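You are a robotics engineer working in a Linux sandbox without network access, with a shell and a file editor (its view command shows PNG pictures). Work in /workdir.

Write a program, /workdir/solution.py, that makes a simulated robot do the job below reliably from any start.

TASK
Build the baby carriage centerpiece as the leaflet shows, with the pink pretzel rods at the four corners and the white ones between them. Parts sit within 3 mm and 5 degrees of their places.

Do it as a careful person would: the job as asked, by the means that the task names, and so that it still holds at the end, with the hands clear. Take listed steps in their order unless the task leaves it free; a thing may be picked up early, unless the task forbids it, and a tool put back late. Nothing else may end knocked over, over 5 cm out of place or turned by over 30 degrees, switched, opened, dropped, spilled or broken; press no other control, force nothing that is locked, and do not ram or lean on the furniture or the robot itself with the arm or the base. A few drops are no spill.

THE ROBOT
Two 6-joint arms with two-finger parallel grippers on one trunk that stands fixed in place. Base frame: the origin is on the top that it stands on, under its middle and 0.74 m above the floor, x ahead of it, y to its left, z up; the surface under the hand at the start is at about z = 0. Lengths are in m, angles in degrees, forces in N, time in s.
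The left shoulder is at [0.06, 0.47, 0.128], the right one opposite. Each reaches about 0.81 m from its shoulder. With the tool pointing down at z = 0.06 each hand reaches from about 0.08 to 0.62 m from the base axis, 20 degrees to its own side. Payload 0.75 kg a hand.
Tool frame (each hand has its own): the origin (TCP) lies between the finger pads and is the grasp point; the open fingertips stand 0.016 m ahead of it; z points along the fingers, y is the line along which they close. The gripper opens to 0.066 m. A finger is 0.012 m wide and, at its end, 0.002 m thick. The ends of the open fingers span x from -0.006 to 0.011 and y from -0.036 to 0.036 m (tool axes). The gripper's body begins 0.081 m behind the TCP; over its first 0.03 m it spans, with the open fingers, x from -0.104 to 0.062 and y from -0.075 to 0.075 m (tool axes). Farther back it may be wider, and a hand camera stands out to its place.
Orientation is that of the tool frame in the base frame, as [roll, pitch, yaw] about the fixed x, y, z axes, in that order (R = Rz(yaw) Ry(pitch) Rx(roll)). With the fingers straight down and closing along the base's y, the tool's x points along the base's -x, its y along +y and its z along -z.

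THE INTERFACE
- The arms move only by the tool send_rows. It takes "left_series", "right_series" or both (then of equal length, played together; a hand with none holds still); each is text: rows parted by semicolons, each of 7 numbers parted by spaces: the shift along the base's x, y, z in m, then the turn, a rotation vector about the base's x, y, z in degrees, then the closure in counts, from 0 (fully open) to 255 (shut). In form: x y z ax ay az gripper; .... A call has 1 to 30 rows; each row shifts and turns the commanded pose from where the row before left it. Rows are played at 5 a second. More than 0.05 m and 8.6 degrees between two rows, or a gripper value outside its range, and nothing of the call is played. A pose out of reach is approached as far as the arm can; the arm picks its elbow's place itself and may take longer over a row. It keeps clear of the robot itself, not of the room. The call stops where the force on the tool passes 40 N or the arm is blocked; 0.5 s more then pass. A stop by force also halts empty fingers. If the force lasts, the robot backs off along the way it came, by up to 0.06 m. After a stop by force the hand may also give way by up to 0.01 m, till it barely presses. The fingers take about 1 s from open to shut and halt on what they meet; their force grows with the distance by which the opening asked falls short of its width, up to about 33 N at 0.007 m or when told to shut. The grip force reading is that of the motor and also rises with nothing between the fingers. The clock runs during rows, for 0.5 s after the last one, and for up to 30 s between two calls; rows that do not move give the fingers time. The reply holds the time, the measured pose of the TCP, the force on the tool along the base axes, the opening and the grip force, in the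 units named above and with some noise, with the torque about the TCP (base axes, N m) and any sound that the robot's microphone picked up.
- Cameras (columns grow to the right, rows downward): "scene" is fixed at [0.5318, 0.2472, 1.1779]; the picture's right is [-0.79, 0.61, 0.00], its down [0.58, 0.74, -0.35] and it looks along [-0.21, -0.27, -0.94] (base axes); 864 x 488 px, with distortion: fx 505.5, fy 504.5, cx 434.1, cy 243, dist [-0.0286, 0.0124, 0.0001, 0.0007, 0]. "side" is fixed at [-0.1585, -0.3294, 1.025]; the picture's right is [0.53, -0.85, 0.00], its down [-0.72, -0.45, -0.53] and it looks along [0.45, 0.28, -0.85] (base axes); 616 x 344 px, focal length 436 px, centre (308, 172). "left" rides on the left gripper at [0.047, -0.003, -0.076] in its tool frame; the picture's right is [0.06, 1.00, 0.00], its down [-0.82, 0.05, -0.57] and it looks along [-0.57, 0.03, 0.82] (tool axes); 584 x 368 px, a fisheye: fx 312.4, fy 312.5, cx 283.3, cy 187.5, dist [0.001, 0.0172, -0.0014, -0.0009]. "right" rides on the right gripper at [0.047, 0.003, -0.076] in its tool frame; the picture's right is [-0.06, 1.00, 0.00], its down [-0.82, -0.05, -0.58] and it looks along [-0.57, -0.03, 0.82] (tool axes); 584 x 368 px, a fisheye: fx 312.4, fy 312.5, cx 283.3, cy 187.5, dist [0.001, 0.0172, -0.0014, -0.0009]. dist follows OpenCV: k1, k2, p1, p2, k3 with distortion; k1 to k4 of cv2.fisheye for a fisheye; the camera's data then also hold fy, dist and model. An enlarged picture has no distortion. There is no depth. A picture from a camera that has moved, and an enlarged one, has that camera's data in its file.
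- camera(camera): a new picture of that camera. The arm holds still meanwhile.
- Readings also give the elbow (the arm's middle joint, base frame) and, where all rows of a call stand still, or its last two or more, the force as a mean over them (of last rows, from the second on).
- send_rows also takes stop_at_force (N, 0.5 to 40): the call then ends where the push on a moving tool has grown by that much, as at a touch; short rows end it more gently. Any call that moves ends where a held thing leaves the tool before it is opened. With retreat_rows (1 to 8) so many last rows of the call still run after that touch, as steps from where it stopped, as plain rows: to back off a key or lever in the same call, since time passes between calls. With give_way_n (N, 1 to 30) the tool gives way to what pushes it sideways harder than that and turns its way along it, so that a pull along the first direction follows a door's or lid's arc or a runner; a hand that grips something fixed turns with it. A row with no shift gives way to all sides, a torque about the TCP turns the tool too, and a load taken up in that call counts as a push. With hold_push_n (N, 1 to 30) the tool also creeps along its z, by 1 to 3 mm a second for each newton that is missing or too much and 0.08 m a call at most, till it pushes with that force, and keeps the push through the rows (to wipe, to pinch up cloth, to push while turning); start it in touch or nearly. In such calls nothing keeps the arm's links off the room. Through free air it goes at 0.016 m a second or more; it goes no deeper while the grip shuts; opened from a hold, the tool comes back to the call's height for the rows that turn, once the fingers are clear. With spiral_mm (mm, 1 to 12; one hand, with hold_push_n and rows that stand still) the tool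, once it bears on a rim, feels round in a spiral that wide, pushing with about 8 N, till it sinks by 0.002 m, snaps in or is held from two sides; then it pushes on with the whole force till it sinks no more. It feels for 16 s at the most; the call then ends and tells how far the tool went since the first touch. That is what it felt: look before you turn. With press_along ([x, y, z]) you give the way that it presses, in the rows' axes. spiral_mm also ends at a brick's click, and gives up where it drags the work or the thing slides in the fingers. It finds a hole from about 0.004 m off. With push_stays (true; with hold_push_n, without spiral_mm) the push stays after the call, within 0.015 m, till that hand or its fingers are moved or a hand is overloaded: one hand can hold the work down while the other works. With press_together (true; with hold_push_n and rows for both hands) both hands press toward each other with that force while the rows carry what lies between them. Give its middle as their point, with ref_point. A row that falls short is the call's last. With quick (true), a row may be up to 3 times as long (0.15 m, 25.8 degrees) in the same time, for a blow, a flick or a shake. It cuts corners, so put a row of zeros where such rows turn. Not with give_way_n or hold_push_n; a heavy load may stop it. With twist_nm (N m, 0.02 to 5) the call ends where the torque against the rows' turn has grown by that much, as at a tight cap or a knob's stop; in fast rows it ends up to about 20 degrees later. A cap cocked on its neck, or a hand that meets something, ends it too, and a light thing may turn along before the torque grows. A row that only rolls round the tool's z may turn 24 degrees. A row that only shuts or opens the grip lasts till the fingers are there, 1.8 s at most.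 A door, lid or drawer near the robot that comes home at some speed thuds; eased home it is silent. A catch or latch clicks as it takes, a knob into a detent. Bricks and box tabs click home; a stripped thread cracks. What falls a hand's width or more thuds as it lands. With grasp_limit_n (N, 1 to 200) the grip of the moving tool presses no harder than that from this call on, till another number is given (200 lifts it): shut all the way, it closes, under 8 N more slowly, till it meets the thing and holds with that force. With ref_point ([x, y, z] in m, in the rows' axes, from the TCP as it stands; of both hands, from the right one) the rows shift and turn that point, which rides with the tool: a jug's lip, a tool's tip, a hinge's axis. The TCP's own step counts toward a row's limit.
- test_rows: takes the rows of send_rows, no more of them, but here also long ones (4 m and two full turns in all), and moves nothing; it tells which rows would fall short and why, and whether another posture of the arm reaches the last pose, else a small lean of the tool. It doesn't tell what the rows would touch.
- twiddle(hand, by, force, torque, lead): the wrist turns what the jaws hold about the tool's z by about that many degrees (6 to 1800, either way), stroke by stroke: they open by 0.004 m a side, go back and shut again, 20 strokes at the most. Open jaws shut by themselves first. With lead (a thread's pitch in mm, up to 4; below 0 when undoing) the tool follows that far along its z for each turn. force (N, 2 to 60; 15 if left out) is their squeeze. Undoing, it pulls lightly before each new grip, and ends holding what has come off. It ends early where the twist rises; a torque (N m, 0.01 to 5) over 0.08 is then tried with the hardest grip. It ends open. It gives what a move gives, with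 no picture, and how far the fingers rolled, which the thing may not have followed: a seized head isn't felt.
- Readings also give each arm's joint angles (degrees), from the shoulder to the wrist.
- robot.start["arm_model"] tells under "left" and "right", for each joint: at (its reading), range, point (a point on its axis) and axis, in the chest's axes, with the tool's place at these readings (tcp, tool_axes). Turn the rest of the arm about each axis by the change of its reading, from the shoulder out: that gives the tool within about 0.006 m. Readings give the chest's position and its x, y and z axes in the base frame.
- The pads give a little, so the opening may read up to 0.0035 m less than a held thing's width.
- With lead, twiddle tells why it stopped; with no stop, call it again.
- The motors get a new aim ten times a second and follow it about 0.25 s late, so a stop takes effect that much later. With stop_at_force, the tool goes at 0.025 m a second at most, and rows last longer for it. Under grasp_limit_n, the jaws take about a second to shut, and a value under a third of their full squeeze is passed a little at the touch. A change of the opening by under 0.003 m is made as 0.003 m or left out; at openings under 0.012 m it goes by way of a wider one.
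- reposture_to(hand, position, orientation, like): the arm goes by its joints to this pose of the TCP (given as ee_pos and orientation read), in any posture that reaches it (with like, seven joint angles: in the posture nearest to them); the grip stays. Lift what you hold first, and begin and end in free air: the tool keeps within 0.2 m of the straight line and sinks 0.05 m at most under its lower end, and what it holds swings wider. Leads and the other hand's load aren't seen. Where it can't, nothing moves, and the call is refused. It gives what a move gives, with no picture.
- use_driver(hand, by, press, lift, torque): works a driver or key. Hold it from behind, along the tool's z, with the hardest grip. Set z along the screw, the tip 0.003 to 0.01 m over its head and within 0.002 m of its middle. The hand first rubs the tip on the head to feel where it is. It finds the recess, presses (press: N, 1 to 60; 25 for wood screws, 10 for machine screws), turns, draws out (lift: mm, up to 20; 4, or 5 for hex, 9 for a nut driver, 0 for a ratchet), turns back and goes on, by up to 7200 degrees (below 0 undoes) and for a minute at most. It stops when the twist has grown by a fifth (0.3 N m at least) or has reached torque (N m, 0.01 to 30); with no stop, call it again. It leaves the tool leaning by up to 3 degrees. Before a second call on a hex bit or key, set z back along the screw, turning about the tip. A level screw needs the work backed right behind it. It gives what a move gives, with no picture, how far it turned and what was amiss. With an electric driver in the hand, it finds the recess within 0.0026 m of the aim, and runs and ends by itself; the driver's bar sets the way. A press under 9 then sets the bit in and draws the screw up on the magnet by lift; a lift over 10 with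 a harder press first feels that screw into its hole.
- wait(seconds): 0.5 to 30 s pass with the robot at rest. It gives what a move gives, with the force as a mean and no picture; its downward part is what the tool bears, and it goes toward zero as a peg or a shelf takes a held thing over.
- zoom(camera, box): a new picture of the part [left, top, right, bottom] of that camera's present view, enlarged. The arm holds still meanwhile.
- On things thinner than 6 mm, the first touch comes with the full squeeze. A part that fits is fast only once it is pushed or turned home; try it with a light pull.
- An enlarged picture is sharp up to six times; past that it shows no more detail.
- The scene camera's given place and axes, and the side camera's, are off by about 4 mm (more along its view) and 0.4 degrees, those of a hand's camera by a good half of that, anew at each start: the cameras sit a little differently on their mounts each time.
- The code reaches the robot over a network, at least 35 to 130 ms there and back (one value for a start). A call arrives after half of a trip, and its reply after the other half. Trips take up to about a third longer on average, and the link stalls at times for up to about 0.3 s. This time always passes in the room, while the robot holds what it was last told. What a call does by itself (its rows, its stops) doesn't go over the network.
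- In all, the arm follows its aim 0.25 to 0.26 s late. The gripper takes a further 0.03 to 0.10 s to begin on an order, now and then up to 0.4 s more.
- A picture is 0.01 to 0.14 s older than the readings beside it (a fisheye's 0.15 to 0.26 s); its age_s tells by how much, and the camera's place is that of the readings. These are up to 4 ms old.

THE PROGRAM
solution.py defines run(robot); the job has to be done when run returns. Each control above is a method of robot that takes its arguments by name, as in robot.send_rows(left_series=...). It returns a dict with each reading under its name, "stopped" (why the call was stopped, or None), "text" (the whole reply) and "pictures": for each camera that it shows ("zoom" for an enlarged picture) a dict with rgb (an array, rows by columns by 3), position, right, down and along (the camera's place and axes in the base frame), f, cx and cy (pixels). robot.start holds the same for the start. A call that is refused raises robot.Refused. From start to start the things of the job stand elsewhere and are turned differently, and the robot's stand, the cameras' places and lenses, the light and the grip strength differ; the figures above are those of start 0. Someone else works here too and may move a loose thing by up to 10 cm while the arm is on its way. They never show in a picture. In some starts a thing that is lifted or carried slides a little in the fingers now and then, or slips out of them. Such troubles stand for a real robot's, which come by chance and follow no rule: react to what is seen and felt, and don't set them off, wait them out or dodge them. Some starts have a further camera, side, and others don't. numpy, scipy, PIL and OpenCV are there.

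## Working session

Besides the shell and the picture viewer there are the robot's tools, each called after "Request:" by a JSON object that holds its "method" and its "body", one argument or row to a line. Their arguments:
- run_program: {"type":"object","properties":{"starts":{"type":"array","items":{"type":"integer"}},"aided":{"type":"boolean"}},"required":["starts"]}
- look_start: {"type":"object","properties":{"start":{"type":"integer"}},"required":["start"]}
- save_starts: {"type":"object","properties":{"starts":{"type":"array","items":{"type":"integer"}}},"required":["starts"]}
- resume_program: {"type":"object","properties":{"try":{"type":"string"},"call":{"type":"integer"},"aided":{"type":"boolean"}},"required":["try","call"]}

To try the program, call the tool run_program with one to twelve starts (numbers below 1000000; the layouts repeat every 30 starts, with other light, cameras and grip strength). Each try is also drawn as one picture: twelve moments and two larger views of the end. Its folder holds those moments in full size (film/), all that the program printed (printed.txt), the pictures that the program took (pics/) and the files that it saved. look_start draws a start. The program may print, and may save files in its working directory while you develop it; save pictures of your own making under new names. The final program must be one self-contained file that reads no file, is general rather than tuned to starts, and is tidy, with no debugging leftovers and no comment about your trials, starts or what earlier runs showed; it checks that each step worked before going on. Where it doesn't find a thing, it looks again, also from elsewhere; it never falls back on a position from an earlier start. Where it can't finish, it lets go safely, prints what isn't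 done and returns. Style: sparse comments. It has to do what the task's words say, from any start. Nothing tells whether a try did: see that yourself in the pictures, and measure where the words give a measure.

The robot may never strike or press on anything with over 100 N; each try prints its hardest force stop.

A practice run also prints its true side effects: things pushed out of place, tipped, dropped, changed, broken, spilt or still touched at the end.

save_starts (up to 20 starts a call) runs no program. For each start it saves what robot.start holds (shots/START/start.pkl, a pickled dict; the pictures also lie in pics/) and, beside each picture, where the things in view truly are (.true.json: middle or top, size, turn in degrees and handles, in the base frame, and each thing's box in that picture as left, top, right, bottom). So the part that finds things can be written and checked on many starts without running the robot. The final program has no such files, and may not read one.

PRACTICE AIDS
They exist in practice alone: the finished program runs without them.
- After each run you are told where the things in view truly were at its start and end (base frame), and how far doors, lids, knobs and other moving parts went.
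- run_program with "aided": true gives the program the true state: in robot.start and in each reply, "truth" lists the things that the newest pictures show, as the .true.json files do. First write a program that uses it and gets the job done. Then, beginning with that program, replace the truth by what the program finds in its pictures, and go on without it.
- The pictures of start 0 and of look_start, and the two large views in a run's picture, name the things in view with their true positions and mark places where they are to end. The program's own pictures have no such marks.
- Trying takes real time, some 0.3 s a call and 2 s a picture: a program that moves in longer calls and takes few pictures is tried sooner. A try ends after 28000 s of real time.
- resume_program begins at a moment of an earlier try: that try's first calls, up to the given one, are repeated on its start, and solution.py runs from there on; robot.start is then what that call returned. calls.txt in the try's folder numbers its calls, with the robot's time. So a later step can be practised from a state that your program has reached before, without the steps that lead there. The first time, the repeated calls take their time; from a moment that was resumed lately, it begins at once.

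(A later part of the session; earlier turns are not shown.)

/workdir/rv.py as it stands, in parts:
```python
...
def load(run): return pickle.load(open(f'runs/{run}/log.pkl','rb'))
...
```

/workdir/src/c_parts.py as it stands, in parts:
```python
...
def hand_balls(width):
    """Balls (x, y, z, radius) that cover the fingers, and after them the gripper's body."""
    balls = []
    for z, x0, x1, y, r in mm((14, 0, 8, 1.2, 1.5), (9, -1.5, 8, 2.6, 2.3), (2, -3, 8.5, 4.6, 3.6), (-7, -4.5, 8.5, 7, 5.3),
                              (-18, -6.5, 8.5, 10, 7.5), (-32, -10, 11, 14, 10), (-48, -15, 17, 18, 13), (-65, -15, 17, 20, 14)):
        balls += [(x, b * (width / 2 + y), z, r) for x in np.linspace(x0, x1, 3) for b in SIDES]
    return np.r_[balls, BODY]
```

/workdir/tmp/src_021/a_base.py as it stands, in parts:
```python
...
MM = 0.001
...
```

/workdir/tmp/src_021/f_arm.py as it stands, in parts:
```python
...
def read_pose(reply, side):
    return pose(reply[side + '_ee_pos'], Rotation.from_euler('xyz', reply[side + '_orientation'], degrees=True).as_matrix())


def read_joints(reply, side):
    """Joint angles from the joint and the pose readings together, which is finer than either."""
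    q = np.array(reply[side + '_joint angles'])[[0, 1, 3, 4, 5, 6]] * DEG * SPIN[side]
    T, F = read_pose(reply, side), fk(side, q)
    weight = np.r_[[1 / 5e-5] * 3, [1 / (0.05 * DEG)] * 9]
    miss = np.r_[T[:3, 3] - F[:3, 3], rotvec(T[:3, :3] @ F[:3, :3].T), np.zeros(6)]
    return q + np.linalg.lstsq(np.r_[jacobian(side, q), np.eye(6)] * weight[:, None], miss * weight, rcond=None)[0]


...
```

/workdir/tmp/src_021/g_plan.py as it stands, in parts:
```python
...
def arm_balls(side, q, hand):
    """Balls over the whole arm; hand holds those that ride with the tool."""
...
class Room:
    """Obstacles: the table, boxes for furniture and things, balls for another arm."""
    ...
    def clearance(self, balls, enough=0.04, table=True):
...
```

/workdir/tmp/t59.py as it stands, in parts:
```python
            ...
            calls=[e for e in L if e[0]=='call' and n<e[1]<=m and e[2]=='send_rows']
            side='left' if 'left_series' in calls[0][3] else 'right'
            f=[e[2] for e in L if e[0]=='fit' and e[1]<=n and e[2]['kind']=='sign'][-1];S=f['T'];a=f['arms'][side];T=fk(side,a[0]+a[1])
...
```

```bash
cd /workdir && cat > tmp/t63.py <<'EOF'
from rv import *
L=load(sys.argv[1]);a,b=int(sys.argv[2]),int(sys.argv[3])
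for e in L:
    if e[0]=='call' and a<=e[1]<=b and e[2] not in('zoom','camera'):
        r=e[4];side='left' if 'left_series' in e[3] or e[3].get('hand')=='left' else 'right'
        t=r['text'];rows=e[3].get(side+'_series','')
        print(e[1],e[2],side,len(rows.split(';')),r[side+'_ee_pos'],r[side+'_orientation'],r[side+'_joint angles'],'|',t[:int(sys.argv[4])].replace('\n',' ') if 'reach' in t or r['stopped'] else '')
EOF
./py tmp/t63.py 024_start97 512 584 260; sed -n 80,179p src/g_plan.py
```

```text
513 send_rows left 5 [0.1619, -0.0539, 0.0463] [180.0, -40.0, -39.2] [89.7, 27.9, 0.0, 95.7, -50.3, 40.1, -94.5] | 
514 send_rows left 5 [0.1611, -0.0527, 0.0438] [-179.7, -39.6, -39.5] [89.7, 28.0, 0.0, 95.9, -50.0, 40.1, -94.9] | 
517 send_rows left 5 [0.1617, -0.0544, 0.0457] [179.9, -40.1, -39.2] [89.7, 28.0, 0.0, 95.8, -50.6, 40.0, -94.2] | 
520 send_rows left 10 [0.1671, -0.063, 0.0439] [-180.0, -40.1, -39.8] [88.9, 29.4, 0.0, 93.6, -49.8, 39.6, -96.2] | 
523 send_rows left 5 [0.1667, -0.0637, 0.0445] [179.4, -40.3, -39.0] [89.0, 29.4, 0.0, 93.6, -50.2, 39.6, -95.3] | clock: 897.4 left_ee_pos: [0.1667, -0.0637, 0.0445] left_orientation: [179.4, -40.3, -39.0] left_wrist_force: [0.9, 6.1, 2.8] left_moment: [-0.15, 0.16, -0.14] left_gripper_width: 0.0539 left_grip_force: 30.3 left_joint angles: [89.0, 29.4, 0.0, 93.6, -50.2, 3
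524 send_rows left 3 [0.1666, -0.0637, 0.0444] [179.5, -40.3, -39.1] [89.1, 29.4, 0.0, 93.6, -50.2, 39.6, -95.3] | 
528 send_rows left 5 [0.1666, -0.0637, 0.0441] [179.6, -40.3, -39.2] [89.1, 29.5, 0.0, 93.6, -50.3, 39.6, -95.3] | clock: 901.4 left_ee_pos: [0.1666, -0.0637, 0.0441] left_orientation: [179.6, -40.3, -39.2] left_wrist_force: [0.1, 4.5, 1.7] left_moment: [-0.11, 0.12, -0.11] left_gripper_width: 0.0539 left_grip_force: 30.4 left_joint angles: [89.1, 29.5, 0.0, 93.6, -50.3, 3
529 send_rows left 3 [0.1665, -0.0637, 0.044] [179.6, -40.3, -39.2] [89.1, 29.5, 0.0, 93.5, -50.3, 39.7, -95.3] | 
533 send_rows left 5 [0.1664, -0.0637, 0.044] [179.7, -40.2, -39.3] [89.1, 29.5, 0.0, 93.5, -50.0, 39.8, -95.6] | clock: 904.1 left_ee_pos: [0.1664, -0.0637, 0.044] left_orientation: [179.7, -40.2, -39.3] left_wrist_force: [0.7, 9.9, 0.7] left_moment: [-0.25, 0.04, -0.26] left_gripper_width: 0.0539 left_grip_force: 30.5 left_joint angles: [89.1, 29.5, 0.0, 93.5, -50.0, 39
534 send_rows left 3 [0.1663, -0.0637, 0.044] [179.7, -40.1, -39.2] [89.1, 29.5, 0.0, 93.4, -49.9, 39.8, -95.6] | 
538 send_rows left 11 [0.1661, -0.064, 0.0441] [179.6, -40.1, -39.1] [89.1, 29.6, 0.0, 93.3, -49.8, 39.9, -95.7] | clock: 908.1 left_ee_pos: [0.1661, -0.064, 0.0441] left_orientation: [179.6, -40.1, -39.1] left_wrist_force: [1.6, 7.8, 0.9] left_moment: [-0.22, 0.05, -0.2] left_gripper_width: 0.0539 left_grip_force: 30.8 left_joint angles: [89.1, 29.6, 0.0, 93.3, -49.8, 39.
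539 send_rows left 3 [0.1661, -0.0641, 0.0441] [179.6, -40.1, -39.1] [89.1, 29.6, 0.0, 93.3, -49.8, 39.9, -95.7] | 
543 send_rows left 5 [0.1661, -0.0642, 0.0441] [179.6, -40.1, -39.1] [89.1, 29.6, 0.0, 93.2, -49.8, 39.9, -95.7] | clock: 911.2 left_ee_pos: [0.1661, -0.0642, 0.0441] left_orientation: [179.6, -40.1, -39.1] left_wrist_force: [1.1, 6.2, 0.9] left_moment: [-0.15, 0.05, -0.15] left_gripper_width: 0.0539 left_grip_force: 29.9 left_joint angles: [89.1, 29.6, 0.0, 93.2, -49.8, 3
544 send_rows left 3 [0.166, -0.0642, 0.0439] [179.6, -40.1, -39.1] [89.1, 29.6, 0.0, 93.2, -49.8, 39.9, -95.7] | 
548 send_rows left 5 [0.166, -0.0642, 0.0438] [179.6, -40.1, -39.1] [89.1, 29.6, 0.0, 93.2, -49.8, 39.9, -95.7] | clock: 913.8 left_ee_pos: [0.166, -0.0642, 0.0438] left_orientation: [179.6, -40.1, -39.1] left_wrist_force: [0.9, 5.0, 2.0] left_moment: [-0.16, 0.05, -0.13] left_gripper_width: 0.0539 left_grip_force: 30.8 left_joint angles: [89.1, 29.6, 0.0, 93.2, -49.8, 39
549 send_rows left 3 [0.166, -0.0643, 0.0438] [179.6, -40.1, -39.1] [89.1, 29.7, 0.0, 93.2, -49.8, 40.0, -95.7] | 
553 send_rows left 5 [0.166, -0.0644, 0.0438] [179.6, -40.1, -39.1] [89.1, 29.7, 0.0, 93.2, -49.8, 40.0, -95.7] | clock: 916.5 left_ee_pos: [0.166, -0.0644, 0.0438] left_orientation: [179.6, -40.1, -39.1] left_wrist_force: [0.4, 4.3, 1.4] left_moment: [-0.1, 0.06, -0.14] left_gripper_width: 0.0539 left_grip_force: 30.3 left_joint angles: [89.1, 29.7, 0.0, 93.2, -49.8, 40.
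554 send_rows left 3 [0.166, -0.0644, 0.0438] [179.6, -40.1, -39.1] [89.1, 29.7, 0.0, 93.1, -49.8, 40.0, -95.7] | 
558 send_rows left 11 [0.166, -0.0644, 0.0438] [179.7, -40.1, -39.1] [89.1, 29.7, 0.0, 93.1, -49.8, 40.0, -95.7] | clock: 919.1 left_ee_pos: [0.166, -0.0644, 0.0438] left_orientation: [179.7, -40.1, -39.1] left_wrist_force: [0.3, 4.5, 2.6] left_moment: [-0.13, 0.06, -0.09] left_gripper_width: 0.0539 left_grip_force: 29.9 left_joint angles: [89.1, 29.7, 0.0, 93.1, -49.8, 40
559 send_rows left 3 [0.166, -0.0645, 0.0438] [179.7, -40.1, -39.1] [89.1, 29.7, 0.0, 93.1, -49.8, 40.0, -95.7] | 
563 send_rows left 5 [0.166, -0.0645, 0.0438] [179.7, -40.1, -39.1] [89.1, 29.7, 0.0, 93.1, -49.8, 40.0, -95.7] | clock: 922.2 left_ee_pos: [0.166, -0.0645, 0.0438] left_orientation: [179.7, -40.1, -39.1] left_wrist_force: [0.4, 3.0, 1.9] left_moment: [-0.07, 0.07, -0.07] left_gripper_width: 0.0539 left_grip_force: 30.6 left_joint angles: [89.1, 29.7, 0.0, 93.1, -49.8, 40
564 send_rows left 3 [0.166, -0.0646, 0.0438] [179.7, -40.1, -39.1] [89.1, 29.7, 0.0, 93.1, -49.8, 40.0, -95.7] | 
566 send_rows left 9 [0.166, -0.0646, 0.0438] [179.7, -40.1, -39.1] [89.1, 29.7, 0.0, 93.1, -49.8, 40.0, -95.7] | clock: 924.3 left_ee_pos: [0.166, -0.0646, 0.0438] left_orientation: [179.7, -40.1, -39.1] left_wrist_force: [-0.3, 2.7, 2.3] left_moment: [-0.05, 0.06, -0.05] left_gripper_width: 0.0539 left_grip_force: 30.5 left_joint angles: [89.1, 29.7, 0.0, 93.1, -49.8, 4
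567 send_rows left 3 [0.166, -0.0646, 0.0438] [179.7, -40.1, -39.1] [89.1, 29.7, 0.0, 93.1, -49.8, 40.0, -95.7] | 
574 send_rows left 30 [0.1658, -0.0649, 0.0439] [179.7, -40.2, -39.1] [89.2, 29.8, 0.0, 93.0, -49.8, 40.1, -95.7] | clock: 939.3 left_ee_pos: [0.1658, -0.0649, 0.0439] left_orientation: [179.7, -40.2, -39.1] left_wrist_force: [-0.1, 0.7, 3.0] left_moment: [-0.04, 0.04, 0.0] left_gripper_width: 0.0539 left_grip_force: 30.7 left_joint angles: [89.2, 29.8, 0.0, 93.0, -49.8, 40
575 send_rows left 3 [0.1658, -0.0649, 0.0439] [179.7, -40.2, -39.1] [89.2, 29.8, 0.0, 93.0, -49.8, 40.1, -95.7] | 
582 send_rows left 30 [0.1657, -0.065, 0.0439] [179.7, -40.2, -39.2] [89.2, 29.8, 0.0, 93.0, -49.8, 40.1, -95.7] | clock: 955.0 left_ee_pos: [0.1657, -0.065, 0.0439] left_orientation: [179.7, -40.2, -39.2] left_wrist_force: [-0.1, 0.3, 3.1] left_moment: [0.0, 0.03, -0.02] left_gripper_width: 0.0539 left_grip_force: 30.4 left_joint angles: [89.2, 29.8, 0.0, 93.0, -49.8, 40.
583 send_rows left 3 [0.1657, -0.065, 0.0439] [179.7, -40.2, -39.2] [89.2, 29.8, 0.0, 93.0, -49.8, 40.1, -95.7] | 
class Router:
    """Finds a free path in joint space; near its ends it may be as tight as they are."""

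    def __init__(self, side, hand, room):
        self.side, self.hand, self.room, self.chance = side, hand, room, np.random.default_rng(0)

    def free(self, q):
        return self.room.clearance(arm_balls(self.side, q, self.hand))

    def fits(self, q, ends, margin):
        return self.free(q) > min([margin] + [least + 0.08 * np.abs(q - end).max() for end, least in ends])

    def passable(self, corners, ends, margin):
        line = [q for a, b in zip(corners, corners[1:]) for q in joint_line(self.side, a, b, 0.012)]
        return all(self.fits(line[i], ends, margin) for i in sorted(range(len(line)), key=lambda i: (i % 8 != 3, i % 2)))

    def ladders(self, end, ways):
        """Straight ways out from a posture, each with its cost and the room at its top."""
        found = []
        for way in ways:
            rungs, least = [end], self.free(end)
            need = min(least - 0.002, 0.02)
            while least >= need and len(rungs) < 8:
                if len(rungs) > 1 or not found:
                    found.append((0.08 * len(rungs) + 40 * max(0.022 - least, 0) + 0.2 * (1 - way[2]), rungs, least - 0.002))
                q = ik(self.side, pose(0.025 * way) @ fk(self.side, rungs[-1]), rungs[-1])
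                if posture_cost(q) == np.inf or self.free((q + rungs[-1]) / 2) < need:
                    break
                rungs, least = rungs + [q], self.free(q)
        return cheapest(found, 14)

    def arches(self, pairs):
        """Ways from one ladder's top to another's that bend up and back."""
        draw = self.chance.uniform
        for k in range(1200):
            _, up, _, down = pairs[int(draw() ** 2 * len(pairs))]
            a, b = up[1][-1], down[1][-1]
            back, fold, pitch, swing = draw((0, -35, -25, -25), (50, 30, 25, 25)) * DEG * draw(0.15, 1)
            lift = np.array([swing * (k % 3 == 0), -back, fold, 0, back - fold + pitch * (k % 4 == 0), 0])
            shares = [(draw(),), (0, 1), np.sort(draw(size=2)), (0, 0.5, 1)][k % 7 % 4]
            vias = [a + np.clip(s + self.chance.normal(size=6) * 0.35 * (k % 5 > 1), 0, 1) * (b - a) + lift * draw(0, 1.5) for s in shares]
            for q in vias:
                q[4] = np.clip(q[4], 20 * DEG, 117 * DEG)
            if all(posture_cost(q) < np.inf for q in vias):
                yield span(np.diff([a, *vias, b], axis=0)).sum() + up[0] + down[0], up, vias, down

    def over_the_top(self, start, goal, ways, margin):
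        ups, downs = self.ladders(start, ways), self.ladders(goal, ways)
        pairs = cheapest([(up[0] + down[0], up, [], down) for up in ups for down in downs], None)
        for paths in (pairs, self.arches(pairs)):
            for _, (_, up, above), vias, (_, down, beyond) in cheapest(paths, None):
                if (all(self.free(q) > margin for q in vias)
                        and self.passable([up[-1], *vias, down[-1]], [(up[-1], above), (down[-1], beyond)], margin)):
                    return up + vias + down[::-1]

    def threaded(self, start, goal, margin):
        """Grows a tree of ways from each end until they meet."""
        ends, trees = [(q, self.free(q) - 0.002) for q in (start, goal)], ([[start]], [[goal]])
        for k in range(2500):
            own, other = trees[k % 2], trees[1 - k % 2]
            way = own[int(len(own) * self.chance.uniform() ** (0.3, 1, 3)[k % 3])]
            step = self.chance.normal((0, 0, 0.3, 0, 0, 0), (1, 1, 1, 4, 4, 4)) * self.chance.uniform(0.008, 0.04)
            q = ik(self.side, pose(step[:3]) @ fk(self.side, way[-1]) @ pose(R=rot(step[3:])), way[-1])
            if posture_cost(q) == np.inf or not self.passable([way[-1], q], ends, margin):
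                continue
            own.append(way + [q])
            near = other[np.argmin(span(np.array([w[-1] for w in other]) - q))]
            line = joint_line(self.side, q, near[-1], 0.012)
            gone = next((i for i, p in enumerate(line) if not self.fits(p, ends, margin)), None)
            if gone is None:
                corners, short = (own[-1] + near[::-1])[::1 - 2 * (k % 2)], [start]
                while len(corners) > 1:
                    last = next((i for i in range(len(corners) - 1, 1, -1) if self.passable([corners[0], corners[i]], ends, margin)), 1)
                    corners = corners[last:]
                    short.append(corners[0])
                return short
            if gone > 3:
                own.append(own[-1] + [line[gone - 2]])

    def route(self, start, goal):
        """The corners of a path, or None."""
        slants = [unit((np.cos(a), np.sin(a), rise)) for a in np.arange(0, 360, 30) * DEG for rise in (0.2, 1.2)]
        return (self.over_the_top(start, goal, [EZ], 0.022) or self.over_the_top(start, goal, [EZ, *slants], 0.022)
                or self.threaded(start, goal, 0.018) or self.over_the_top(start, goal, [EZ], 0.012)
                or self.threaded(start, goal, 0.012) or self.threaded(start, goal, 0.007))


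def viewpoints(side, mount, focus, distances, heights=(20, 35, 50, 65, 80)):
    """Postures, with their costs, from which the hand camera has the focus in the free part of its picture."""
    sight = unit((-0.3, 0, 1))
    base = tool_pose(mount[:3, 3], sight, EY)
    for distance in distances:
        for height in np.array(heights) * DEG:
            for bearing in np.arange(0, 360, 15) * DEG:
                out = np.r_[np.cos(height) * np.array([np.cos(bearing), np.sin(bearing)]), np.sin(height)]
                eye = tool_pose(focus + distance * out, -out, np.cross(EZ, out))
                for roll in np.array([0, 180, 60, -60, 120, -120]) * DEG:
                    q = ik(side, eye @ turn(EZ, roll) @ inv(base))
                    if posture_cost(q) < 3:
                        yield posture_cost(q), q, eye[:3, 3]
```

```bash
cd /workdir && cat > tmp/t64.py <<'EOF'
from rv import *
L=load(sys.argv[1])
for e in L:
    if e[0]=='call' and e[1] in map(int,sys.argv[2:]):
        t=e[4]['text'];print(e[1],e[3].get('left_series',e[3].get('right_series',''))[:330],'\n   ',[l for l in t.split('\n') if not l.startswith(('left_','right_','chest','clock'))])
EOF
./py tmp/t64.py 024_start97 520 523 524 528 566 574; rm -f tmp/a.png; ls runs/024_start97/pics | sed -n '/52[0-9]/p' | head; ./py rv.py 024_start97 521 522 526 527 s=500 c=4 raw=1
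```

```text
520 -0.0000 -0.0012 -0.0080 0.6 0.1 -0.1 255;0.0022 -0.0011 -0.0001 0.1 -0.0 0.0 255;0.0022 -0.0011 -0.0001 0.0 -0.0 0.1 255;0.0017 -0.0013 -0.0010 0.0 -0.1 -0.0 255;0.0017 -0.0012 -0.0010 0.0 0.0 -0.0 255;0.0017 -0.0013 -0.0010 0.0 0.0 -0.0 255;0.0017 -0.0012 -0.0010 0.0 0.0 -0.0 255;0 0 0 0 0 0 255;0 0 0 0 0 0 255;-0.0006 0.0007 0 
    ["left joints allow a turn about the tool's z of: [80.0, 0.0]"]
523 -0.0069 -0.0016 -0.0061 0.6 0.2 -0.4 255;-0.0004 0.0030 0.0046 0.6 0.6 3.5 255;0 0 0 0 0 0 255;0 0 0 0 0 0 255;0.0011 0.0001 0.0086 -0.8 -0.1 -0.3 255 
    ["left hand out of reach, approached as far as the arm can: row 2 (row 2: the arm would meet the robot's body; short by 0.006 m and 4.0 degrees)", "left joints allow a turn about the tool's z of: [80.0, 0.0]"]
524 0 0 0 0 0 0 255;0 0 0 0 0 0 255;0 0 0 0 0 0 255 
    ["left joints allow a turn about the tool's z of: [80.0, 0.0]"]
528 -0.0014 -0.0038 0.0055 -0.6 -0.1 -0.2 255;0.0001 0.0036 0.0041 1.1 0.5 3.2 255;0 0 0 0 0 0 255;0 0 0 0 0 0 255;0.0012 0.0001 0.0086 -1.0 -0.0 0.0 255 
    ["left hand out of reach, approached as far as the arm can: row 1 (row 1: the arm would meet the robot's body; short by 0.007 m and 1.0 degrees)", "left joints allow a turn about the tool's z of: [80.0, 0.0]"]
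566 -0.0009 -0.0028 0.0227 -2.3 -0.2 -0.1 255;-0.0029 0.0018 -0.0001 -0.0 -0.0 -0.0 255;-0.0028 0.0019 -0.0002 -0.0 0.0 -0.0 255;-0.0028 0.0019 -0.0002 -0.0 0.1 -0.0 255;-0.0029 0.0018 -0.0002 -0.0 -0.0 -0.1 255;-0.0028 0.0019 -0.0002 -0.0 0.0 0.0 255;0 0 0 0 0 0 255;0 0 0 0 0 0 255;0.0006 -0.0010 -0.0082 0.7 0.2 -0.0 255 
    ["left hand out of reach, approached as far as the arm can: row 1 (row 1: the arm would meet the robot's body; short by 0.022 m and 2.0 degrees)", "left joints allow a turn about the tool's z of: [80.0, 0.0]"]
574 -0.0001 -0.0063 0.0269 -2.9 -0.1 -0.0 255;0.0004 0.0003 0.0085 -0.0 -0.1 0.1 255;0.0003 0.0005 0.0085 -0.0 -0.1 0.1 255;0.0014 0.0007 0.0059 -0.0 0.0 0.1 255;-0.0025 -0.0003 0.0025 -0.0 0.0 -0.2 255;0.0017 0.0005 0.0086 -0.1 -0.1 0.2 255;0.0003 0.0005 0.0084 0.0 -0.0 0.1 255;0.0014 0.0007 0.0060 0.0 -0.1 0.2 255;-0.0025 -0.0003  
    ["left hand out of reach, approached as far as the arm can: row 1 (row 1: the arm would meet the robot's body; short by 0.028 m and 3.0 degrees)", "left joints allow a turn about the tool's z of: [80.0, 0.0]"]
520_zoom.json
520_zoom.png
523_zoom.json
523_zoom.png
526_zoom.json
526_zoom.png
528_zoom.json
528_zoom.png
529_zoom.json
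529_zoom.png
```

View /workdir/runs/024_start97/film.png

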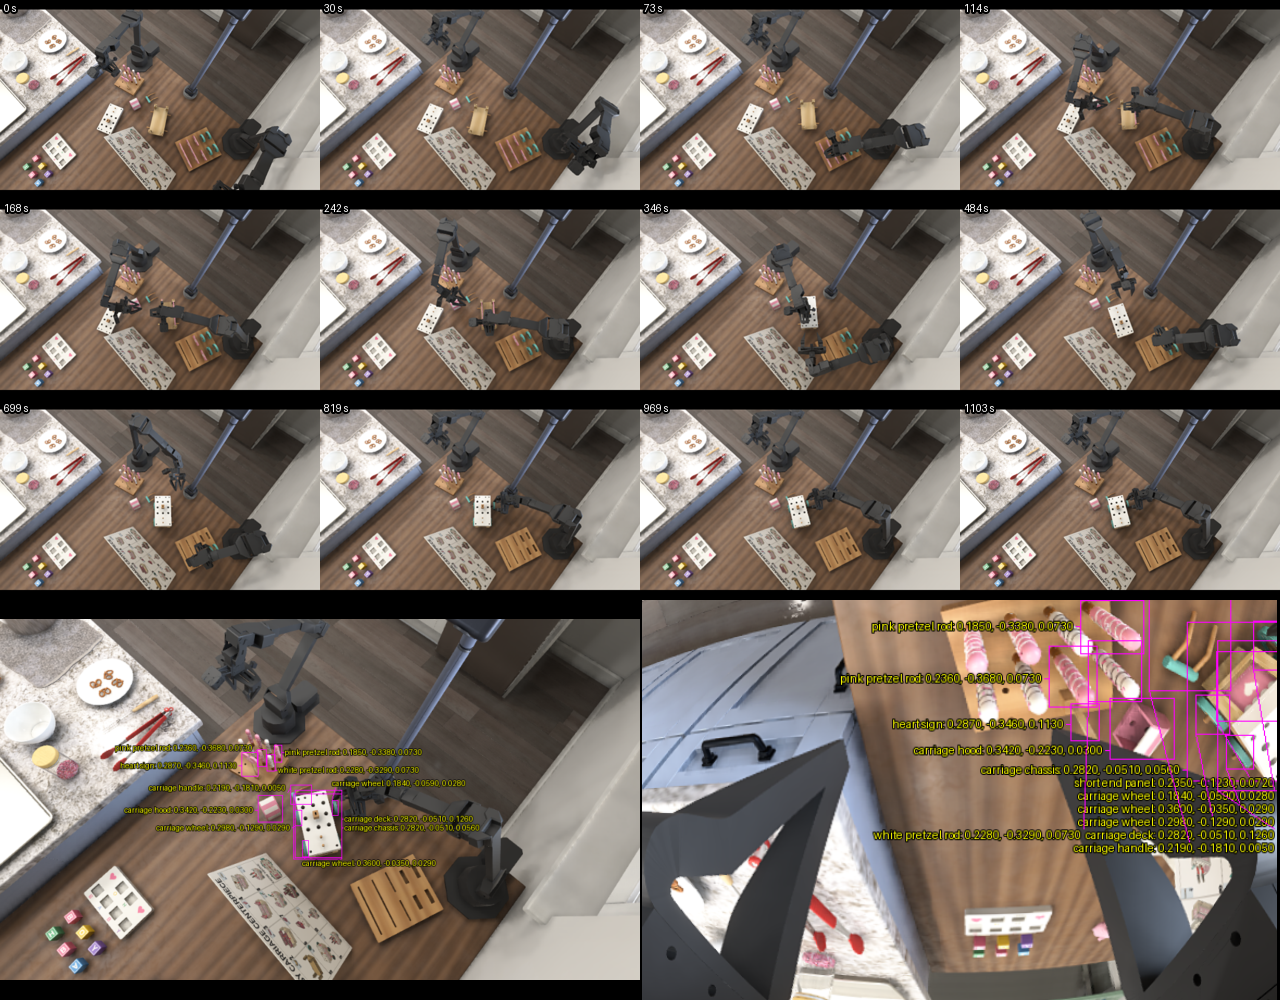

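```bash
cd /workdir && grep -E " plan | shove |shoved" runs/024_start97/trace.txt | cut -c1-200 | head -14; cat > tmp/t65.py <<'EOF'
from rv import *
import re
# model clearance (furniture only) of commanded poses, accepted and refused, over all logged runs
room=Room([])
for d in sorted(glob.glob('runs/0[12][0-9]_*')):
    if not os.path.exists(d+'/log.pkl'): continue
    try: L=load(d[5:])
    except Exception: continue
    ref=[e for e in L if e[0]=='call' and e[2]=='send_rows' and 'out of reach' in e[4]['text']]
    if not ref: continue
    out=[]
    for e in ref[:3]:
        side='left' if 'left_series' in e[3] else 'right';q=read_joints(e[4],side);B=arm_balls(side,q,hand_balls(e[4][side+'_gripper_width']))
        c=[room.clearance(b[None],table=False) for b in B];k=int(np.argmin(c))
        why=re.findall(r'\(row \d+: ([^;]*)',e[4]['text'])
        out.append(f'{e[1]} {side[0]} {why[0][-22:] if why else ""} c={c[k]/MM:.0f} ball{k-48} {np.round(B[k]/MM)}')
    print(d[5:],len(ref),' | '.join(out))
EOF
./py tmp/t65.py
```

```text
21 12s shove [ 0.24 -0.  ] -135.0 left chassis [ 0.03 12.    0.11  0.18] [0.   0.3  0.   0.11]
39 67s shoved [-3.81  1.36 -0.    0.   -0.    1.32]
39 67s plan long panel left 0.0 [  0. -39.  45.] tilt 0.0
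77 126s plan long panel left 0.33 [ 0. 39. 45.] tilt 15.0
122 184s plan end panel left 0.0 [-86.   0.  45.] tilt 0.0
160 242s plan end panel left 0.11 [86.  0. 45.] tilt 15.0
203 302s plan deck right 0.2 [  0.   0. 100.] tilt 15.0
250 368s shove [ 0.32 -0.  ] -117.0 left deck [1.54 6.26 1.54 6.26] [1.02 2.72 1.02 2.72]
269 415s shoved [ 3.23 -3.68  0.   -0.    0.   -0.61]
272 415s plan wheel left 0.7 [-56. -56.  30.] tilt 45.0
308 476s plan wheel left 1.17 [ 56. -56.  30.] tilt 35.0
346 532s shove [ 0.26 -0.03] 45.0 right deck [12.   12.   12.   12.    0.16  0.12  0.64  0.83  0.88  1.96  0.83  0.85  3.09  3.1   1.32] [1.53 3.35 1.53 3.35 0.18 2.61 0.   0.   0.09 0.64 0.   0.05 1.
367 607s shoved [-2.67 -1.8  -0.01 -0.   -0.01 -1.38]
396 655s plan wheel left 1.82 [56. 56. 30.] tilt 45.0
016_start13 2 732 r  meet the robot's body c=-2 ball-8 [ 178. -483.   95.   13.] | 733 r  meet the robot's body c=-1 ball-14 [ 177. -472.   86.   10.]
016_start18 77 907 r  meet the robot's body c=2 ball13 [-60. -59. 332.  31.] | 916 r (1 is at the shoulder) c=40 ball-48 [ 297. -456.  294.    2.] | 919 r (1 is at the shoulder) c=40 ball-48 [ 307. -455.  300.    2.]
016_start35 126 420 l  meet the robot's body c=-10 ball14 [75. 30. 72. 28.] | 421 l  meet the robot's body c=-10 ball14 [75. 30. 72. 28.] | 423 l  meet the robot's body c=-10 ball14 [75. 30. 72. 28.]
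024_start97 36 523 l  meet the robot's body c=-19 ball13 [69. 17. 73. 31.] | 528 l  meet the robot's body c=-19 ball13 [69. 17. 72. 31.] | 533 l  meet the robot's body c=-19 ball13 [69. 17. 72. 31.]
```

```bash
cd /workdir && cat tmp/x_self.py; grep -E " plan wheel" runs/024_start97/trace.txt | cut -c1-200; grep -v -E "vantage" runs/024_start100/trace.txt | awk '$1>1080' | grep -v " watch " | cut -c1-150 | head -70
```

```text
def main(robot):
    w=Builder(robot);rng=np.random.default_rng(0);out=[]
    def row(A,B):
        return ' '.join([f'{v:.4f}' for v in B[:3,3]-A[:3,3]]+[f'{v:.2f}' for v in rotvec(B[:3,:3]@A[:3,:3].T)/DEG]+['190'])
    arm=w.arms['right'];arm.resync();C=arm.command
    def test(poses,tag):
        ps=[C]+poses
        try: r=robot.test_rows(right_series=';'.join(row(a,b) for a,b in zip(ps,ps[1:])));t=r['text']
        except robot.Refused as e: t='REFUSED '+str(e)
        out.append((tag,poses,t))
        if len(out)<4: print(t)
    for k in range(600):
        b=rng.uniform(-35,70)*DEG;u=np.array([np.cos(b),np.sin(b),0])
        R=rot(np.cross(EZ,u)*rng.uniform(-22,22)*DEG)@rot(u*rng.uniform(-35,35)*DEG)@rot(EZ*(b+rng.uniform(-165,165)*DEG))@np.diag([-1,1,-1.])
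        s=SHOULDER['right']*(1,1,0)+(0,0,rng.uniform(0.01,0.06))
        A=pose(s+0.3*u+(0,0,.08),R);test([blend(C,A,.5),A]+[pose(s+(0.26-0.006*i)*u,R) for i in range(28)],'base')
    for k in range(300):
        b=rng.uniform(-70,20)*DEG;u=np.array([np.cos(b),np.sin(b),0])
        R=rot(np.cross(EZ,u)*rng.uniform(-55,10)*DEG)@rot(u*rng.uniform(-25,25)*DEG)@rot(EZ*rng.uniform(-80,170)*DEG)@np.diag([-1,1,-1.])
        z=rng.uniform(0.02,0.25)
        A=pose(0.3*u+(0,0,z),R);test([blend(C,A,.5),A]+[pose((0.27-0.009*i)*u+(0,0,z),R) for i in range(28)],'pole')
    pickle.dump((C,out),open('self.pkl','wb'))
272 415s plan wheel left 0.7 [-56. -56.  30.] tilt 45.0
308 476s plan wheel left 1.17 [ 56. -56.  30.] tilt 35.0
396 655s plan wheel left 1.82 [56. 56. 30.] tilt 45.0
440 738s plan wheel left 3.7 [-56.  56.  30.] tilt 35.0
1102 1966s rethink sign 2 0.81 0.81 [ 4.54  0.69  0.76  0.26 -1.76  0.01]
1102 1966s peck 0 -0.04
1113 1977s rethink sign 2 0.79 0.8 [ 4.47 -0.55  0.78 -0.21 -1.8  -0.03]
1113 1977s peck 1 0.15
1123 1986s rethink sign 2 0.8 0.81 [ 4.83  0.89  0.29  0.35 -2.   -0.01]
1123 1986s peck 2 0.23
1130 1993s rethink sign 2 0.81 0.81 [ 4.76  0.33  0.43  0.13 -1.93  0.  ]
1130 1993s peck 3 0.32
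1147 2015s rethink sign 2 0.85 0.85 [ 4.35 -0.26  0.5  -0.11 -1.59  0.02]
1147 2015s peck 4 -0.36
1154 2022s rethink sign 2 0.87 0.86 [ 3.54  0.18  0.43  0.07 -1.4  -0.01]
1154 2022s peck 5 -0.54
1164 2031s rethink sign 2 0.86 0.86 [ 3.31  0.67  0.32  0.25 -1.24 -0.02]
1164 2031s peck 6 -0.53
1177 2043s rethink sign 2 0.84 0.84 [ 2.01  0.31 -0.26  0.13 -0.81  0.02]
1177 2043s peck 7 -0.69
1191 2060s rethink sign 2 0.86 0.87 [ 3.14  0.33  0.39  0.12 -1.23 -0.03]
1191 2060s peck 8 -0.37
1205 2074s rethink sign 2 0.86 0.86 [ 3.43  0.21  0.34  0.08 -1.15  0.07]
1205 2074s peck 9 -0.32
1217 2084s rethink sign 2 0.84 0.84 [ 3.86  0.3   0.37  0.11 -1.39 -0.01]
1217 2084s peck 10 -0.16
1232 2099s rethink sign 2 0.86 0.86 [ 3.23 -0.14  0.28 -0.05 -1.24 -0.  ]
1232 2099s peck 11 -0.07
1247 2127s rethink sign 1 0.84 0.83 [ 2.64  1.15  0.33  0.44 -1.    0.06]
1248 2127s peck 12 0.52
1254 2133s rethink sign 1 0.86 0.85 [ 2.4  -0.37  0.49 -0.15 -0.96 -0.1 ]
1256 2133s peck 13 0.22
1269 2147s rethink sign 1 0.84 0.86 [ 0.91 -0.24  0.58 -0.09 -0.46 -0.04]
1271 2147s peck 14 -0.11
1285 2162s rethink sign 1 0.85 0.85 [ 0.68  0.24  0.51  0.09 -0.43 -0.01]
1287 2162s peck 15 0.09
1288 2166s TROUBLE the sign does not go in
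1295 2186s plan sign right 0.79 [20.  0. 26.] tilt 60.0
1297 2191s rethink sign 1 0.16 0.33 [ 14.16 -11.37  -3.65  -7.7   -3.29   9.62]
1298 2191s rethink sign 1 0.13 0.29 [ 19.14 -13.23  -8.    -7.4    1.64  24.4 ]
1298 2191s TROUBLE the sign is not where it was
1302 2200s refind scene sign 0.86
1302 2200s moved by [-45.68   4.3    2.05  74.63  58.59  58.82]
1302 2200s plan sign right 1.07 [20.  0. 26.] tilt 75.0
1307 2211s close in sign 0.97 [  0.71  -1.34 -47.24   0.3   -0.06  -0.14]
1309 2213s close in sign 0.97 [  0.92  -1.95 -22.93   0.23  -0.05  -0.06]
1315 2223s gripped sign 56.9 [-0.32 -0.62 -1.73  0.2  -0.07  0.08]
1316 2226s lifted 56.9
1335 2256s rethink sign 2 0.87 0.46 [ 0.08  3.2   2.21  1.23 -0.07  0.56]
1336 2256s peck 0 -0.26
1348 2268s rethink sign 2 0.41 0.9 [-2.15  1.68  3.38  0.62  0.79 -0.69]
1348 2268s JUMPED
1349 2268s peck 1 0.26
1360 2279s rethink sign 2 0.7 0.89 [-0.61  3.4   1.2   1.25  0.21 -0.16]
1360 2279s JUMPED
1360 2279s peck 2 0.22
1368 2286s rethink sign 2 0.87 0.87 [ 0.35  1.66  1.45  0.62 -0.15  0.12]
1369 2286s peck 3 0.14
1386 2310s rethink sign 2 0.88 0.89 [-2.47  1.53  1.9   0.57  0.86  0.03]
1386 2310s peck 4 -0.23
1392 STOPPED stopped in row 7 (right hand): the held thing left the tool; the commanded pose is now the
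1395 2321s TROUBLE the sign slipped out of the fingers
1407 2341s refind scene sign 0.53
1407 2341s moved by [-104.    -36.16 -146.19   69.37   67.68   69.79]
1407 2341s shove [ 0.28 -0.1 ] 45.0 right hood [12] [0.1]
1411 2341s rethink sign 1 0.32 0.53 [ -7.7   -3.32   0.01  -1.24   2.77 -12.28]
1411 2341s JUMPED
1416 2367s close in hood 0.9 [  0.03  -0.88 -45.17   0.04   0.26  -0.04]
1418 2369s close in hood 0.9 [  0.92  -1.22 -21.42  -0.03   0.24   0.04]
1424 2379s gripped hood 56.9 [-0.5   0.23  0.86 -0.02 -0.12  0.04]
1429 2391s rethink chassis 1 0.48 0.49 [ 0.23  1.94 -0.14  0.35 -0.06 -0.8 ]
1429 2391s shoved [-0.44 10.75  0.    0.    0.01 -1.6 ]
1431 2391s inspect wheel True [-0.12  1.03 -0.12  0.43 -0.43  0.79] 1.04 0.9 doubt 0.28
1433 2403s inspect wheel True [-0.35  1.73  0.05  1.21 -0.74 -0.43] 1.77 1.29 doubt 0.5
```

```bash
cd /workdir && grep -v -E "vantage" runs/024_start100/trace.txt | awk '$1>1070 && $1<1135' | cut -c1-150; grep -v -E "vantage" runs/024_start100/trace.txt | awk '$1>1433' | grep -v -E " watch |inspect" | cut -c1-130 | head -30; rm -f tmp/a.png; ./py rv.py 024_start100 1101 1102 1112 1113 1146 1147 1286 1287 s=380 c=4
```

```text
1072 1910s close in sign 0.86 [  0.14  -0.75 -21.27   0.17   0.24   0.26]
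1077 1919s gripped sign 6.2 [-0.1  -0.8  -0.38 -0.1  -0.   -0.16]
1078 1921s lifted 6.2
1085 1948s watch [0.78 0.77] [0.8  0.87] [69.01  4.04] 0.36 [-0.22 -0.37 -0.02]
1088 1952s watch [0.73 0.84] [0.73 0.88] [34.67  1.17] 0.24 [-0.2  -0.31 -0.02]
1091 1955s watch [0.77 0.81] [0.72 0.86] [29.43  2.32] 0.2 [-0.37 -0.24  0.31]
1095 1959s watch [0.74 0.81] [0.75 0.87] [28.56  1.93] 0.19 [0.17 0.14 0.11]
1099 1963s watch [0.77 0.81] [0.7  0.89] [28.85  1.12] 0.18 [-0.07  0.05  0.04]
1102 1966s rethink sign 2 0.81 0.81 [ 4.54  0.69  0.76  0.26 -1.76  0.01]
1102 1966s watch [0.69 0.74] [0.75 0.9 ] [25.96  1.67] 0.22 [-0.09 -0.46  0.3 ]
1102 1966s peck 0 -0.04
1106 1970s watch [0.76 0.82] [0.72 0.87] [29.14  1.29] 0.19 [0.14 0.04 0.19]
1110 1974s watch [0.73 0.79] [0.69 0.87] [29.13  1.04] 0.18 [-0.1  -0.05 -0.  ]
1113 1977s rethink sign 2 0.79 0.8 [ 4.47 -0.55  0.78 -0.21 -1.8  -0.03]
1113 1977s watch [0.68 0.78] [0.76 0.88] [26.15  3.03] 0.22 [-0.52 -0.51 -0.02]
1113 1977s peck 1 0.15
1117 1981s watch [0.74 0.78] [0.73 0.87] [28.59  1.4 ] 0.18 [-0.03 -0.06 -0.03]
1120 1983s watch [0.79 0.8 ] [0.69 0.86] [28.95  1.04] 0.17 [-0.03 -0.05  0.01]
1123 1986s rethink sign 2 0.8 0.81 [ 4.83  0.89  0.29  0.35 -2.   -0.01]
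1123 1986s watch [0.69 0.72] [0.76 0.9 ] [26.23  2.24] 0.2 [ 0.01 -0.68  0.37]
1123 1986s peck 2 0.23
1127 1990s watch [0.75 0.8 ] [0.75 0.88] [29.03  1.21] 0.17 [0.06 0.06 0.12]
1130 1993s rethink sign 2 0.81 0.81 [ 4.76  0.33  0.43  0.13 -1.93  0.  ]
1130 1993s watch [0.69 0.75] [0.75 0.89] [26.32  2.53] 0.2 [-0.07 -0.54  0.18]
1130 1993s peck 3 0.32
1134 2002s watch [0.77 0.77] [0.83 0.87] [42.22  5.37] 0.25 [-0.58 -0.95  0.2 ]
1439 2403s TROUBLE there is no way to fit the sign
1450 2418s refind scene sign 0.58
1450 2418s moved by [ 16.32  34.94  -9.86 -19.35  28.19 -55.02]
1450 2418s shove [ 0.38 -0.1 ] -99.0 right hood [12] [0.06]
1459 2489s close in hood 0.89 [  0.44  -0.63 -46.56  -0.07   0.24   0.05]
1461 2492s close in hood 0.89 [  1.82  -0.57 -20.86   0.27   0.2    0.15]
1467 2502s gripped hood 56.9 [ 0.07 -0.63 -0.48  0.14 -0.11  0.1 ]
1472 2518s rethink chassis 1 0.49 0.43 [ 0.01 -1.95  0.63 -0.73  0.03  0.98]
1472 2518s TROUBLE the chassis is not where it was
1478 2530s refind scene chassis 0.53
1478 2530s moved by [ 1.76 -5.26 -0.    0.35 -0.21  5.02]
1483 2552s rethink wheel 1 0.41 0.75 [-4.05  0.79 -1.92  0.71  0.19  0.22]
1483 2552s JUMPED
1494 2570s rethink wheel 1 0.59 0.64 [ 0.47 -0.42  0.52 -0.71  0.02 -0.55]
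1496 2570s shove [ 0.38 -0.1 ] -135.0 right hood [12.   12.    0.06] [0.62 0.62 1.58]
1500 2570s rethink sign 1 0.05 0.11 [ -4.53  15.21 -10.94   3.48   0.45  -5.08]
1501 2570s rethink sign 1 0.07 0.2 [  4.75  14.38  11.18   0.66  -0.54 -11.16]
1501 2570s census sign [0.0, 0.0]
1501 2570s TROUBLE the sign is not where it was
1508 2609s refind scene sign 0.56
1508 2609s moved by [161.86 367.52 -86.5   34.83 -55.39  64.52]
1508 2609s shove [ 0.24 -0.  ] -99.0 right hood [12 12 12] [ 0.64  0.64 12.  ]
1514 2642s rethink chassis 1 0.58 0.59 [-0.26 -0.46  0.11 -0.13  0.11  0.15]
1516 2647s close in hood 0.89 [ -1.27  -1.07 -46.16   0.26   0.15  -0.17]
1518 2650s close in hood 0.88 [ -0.2   -0.93 -22.12  -0.02   0.13  -0.05]
1524 2660s gripped hood 56.9 [-0.58 -0.43  1.77 -0.33  0.04 -0.01]
1530 2673s rethink chassis 1 0.5 0.44 [-1.29  5.43  1.04  0.78  0.23 -1.91]
1530 2673s TROUBLE the chassis is not where it was
1534 2684s refind scene chassis 0.54
1534 2684s moved by [ 1.55  8.74  0.    0.64 -0.14 -5.43]
```

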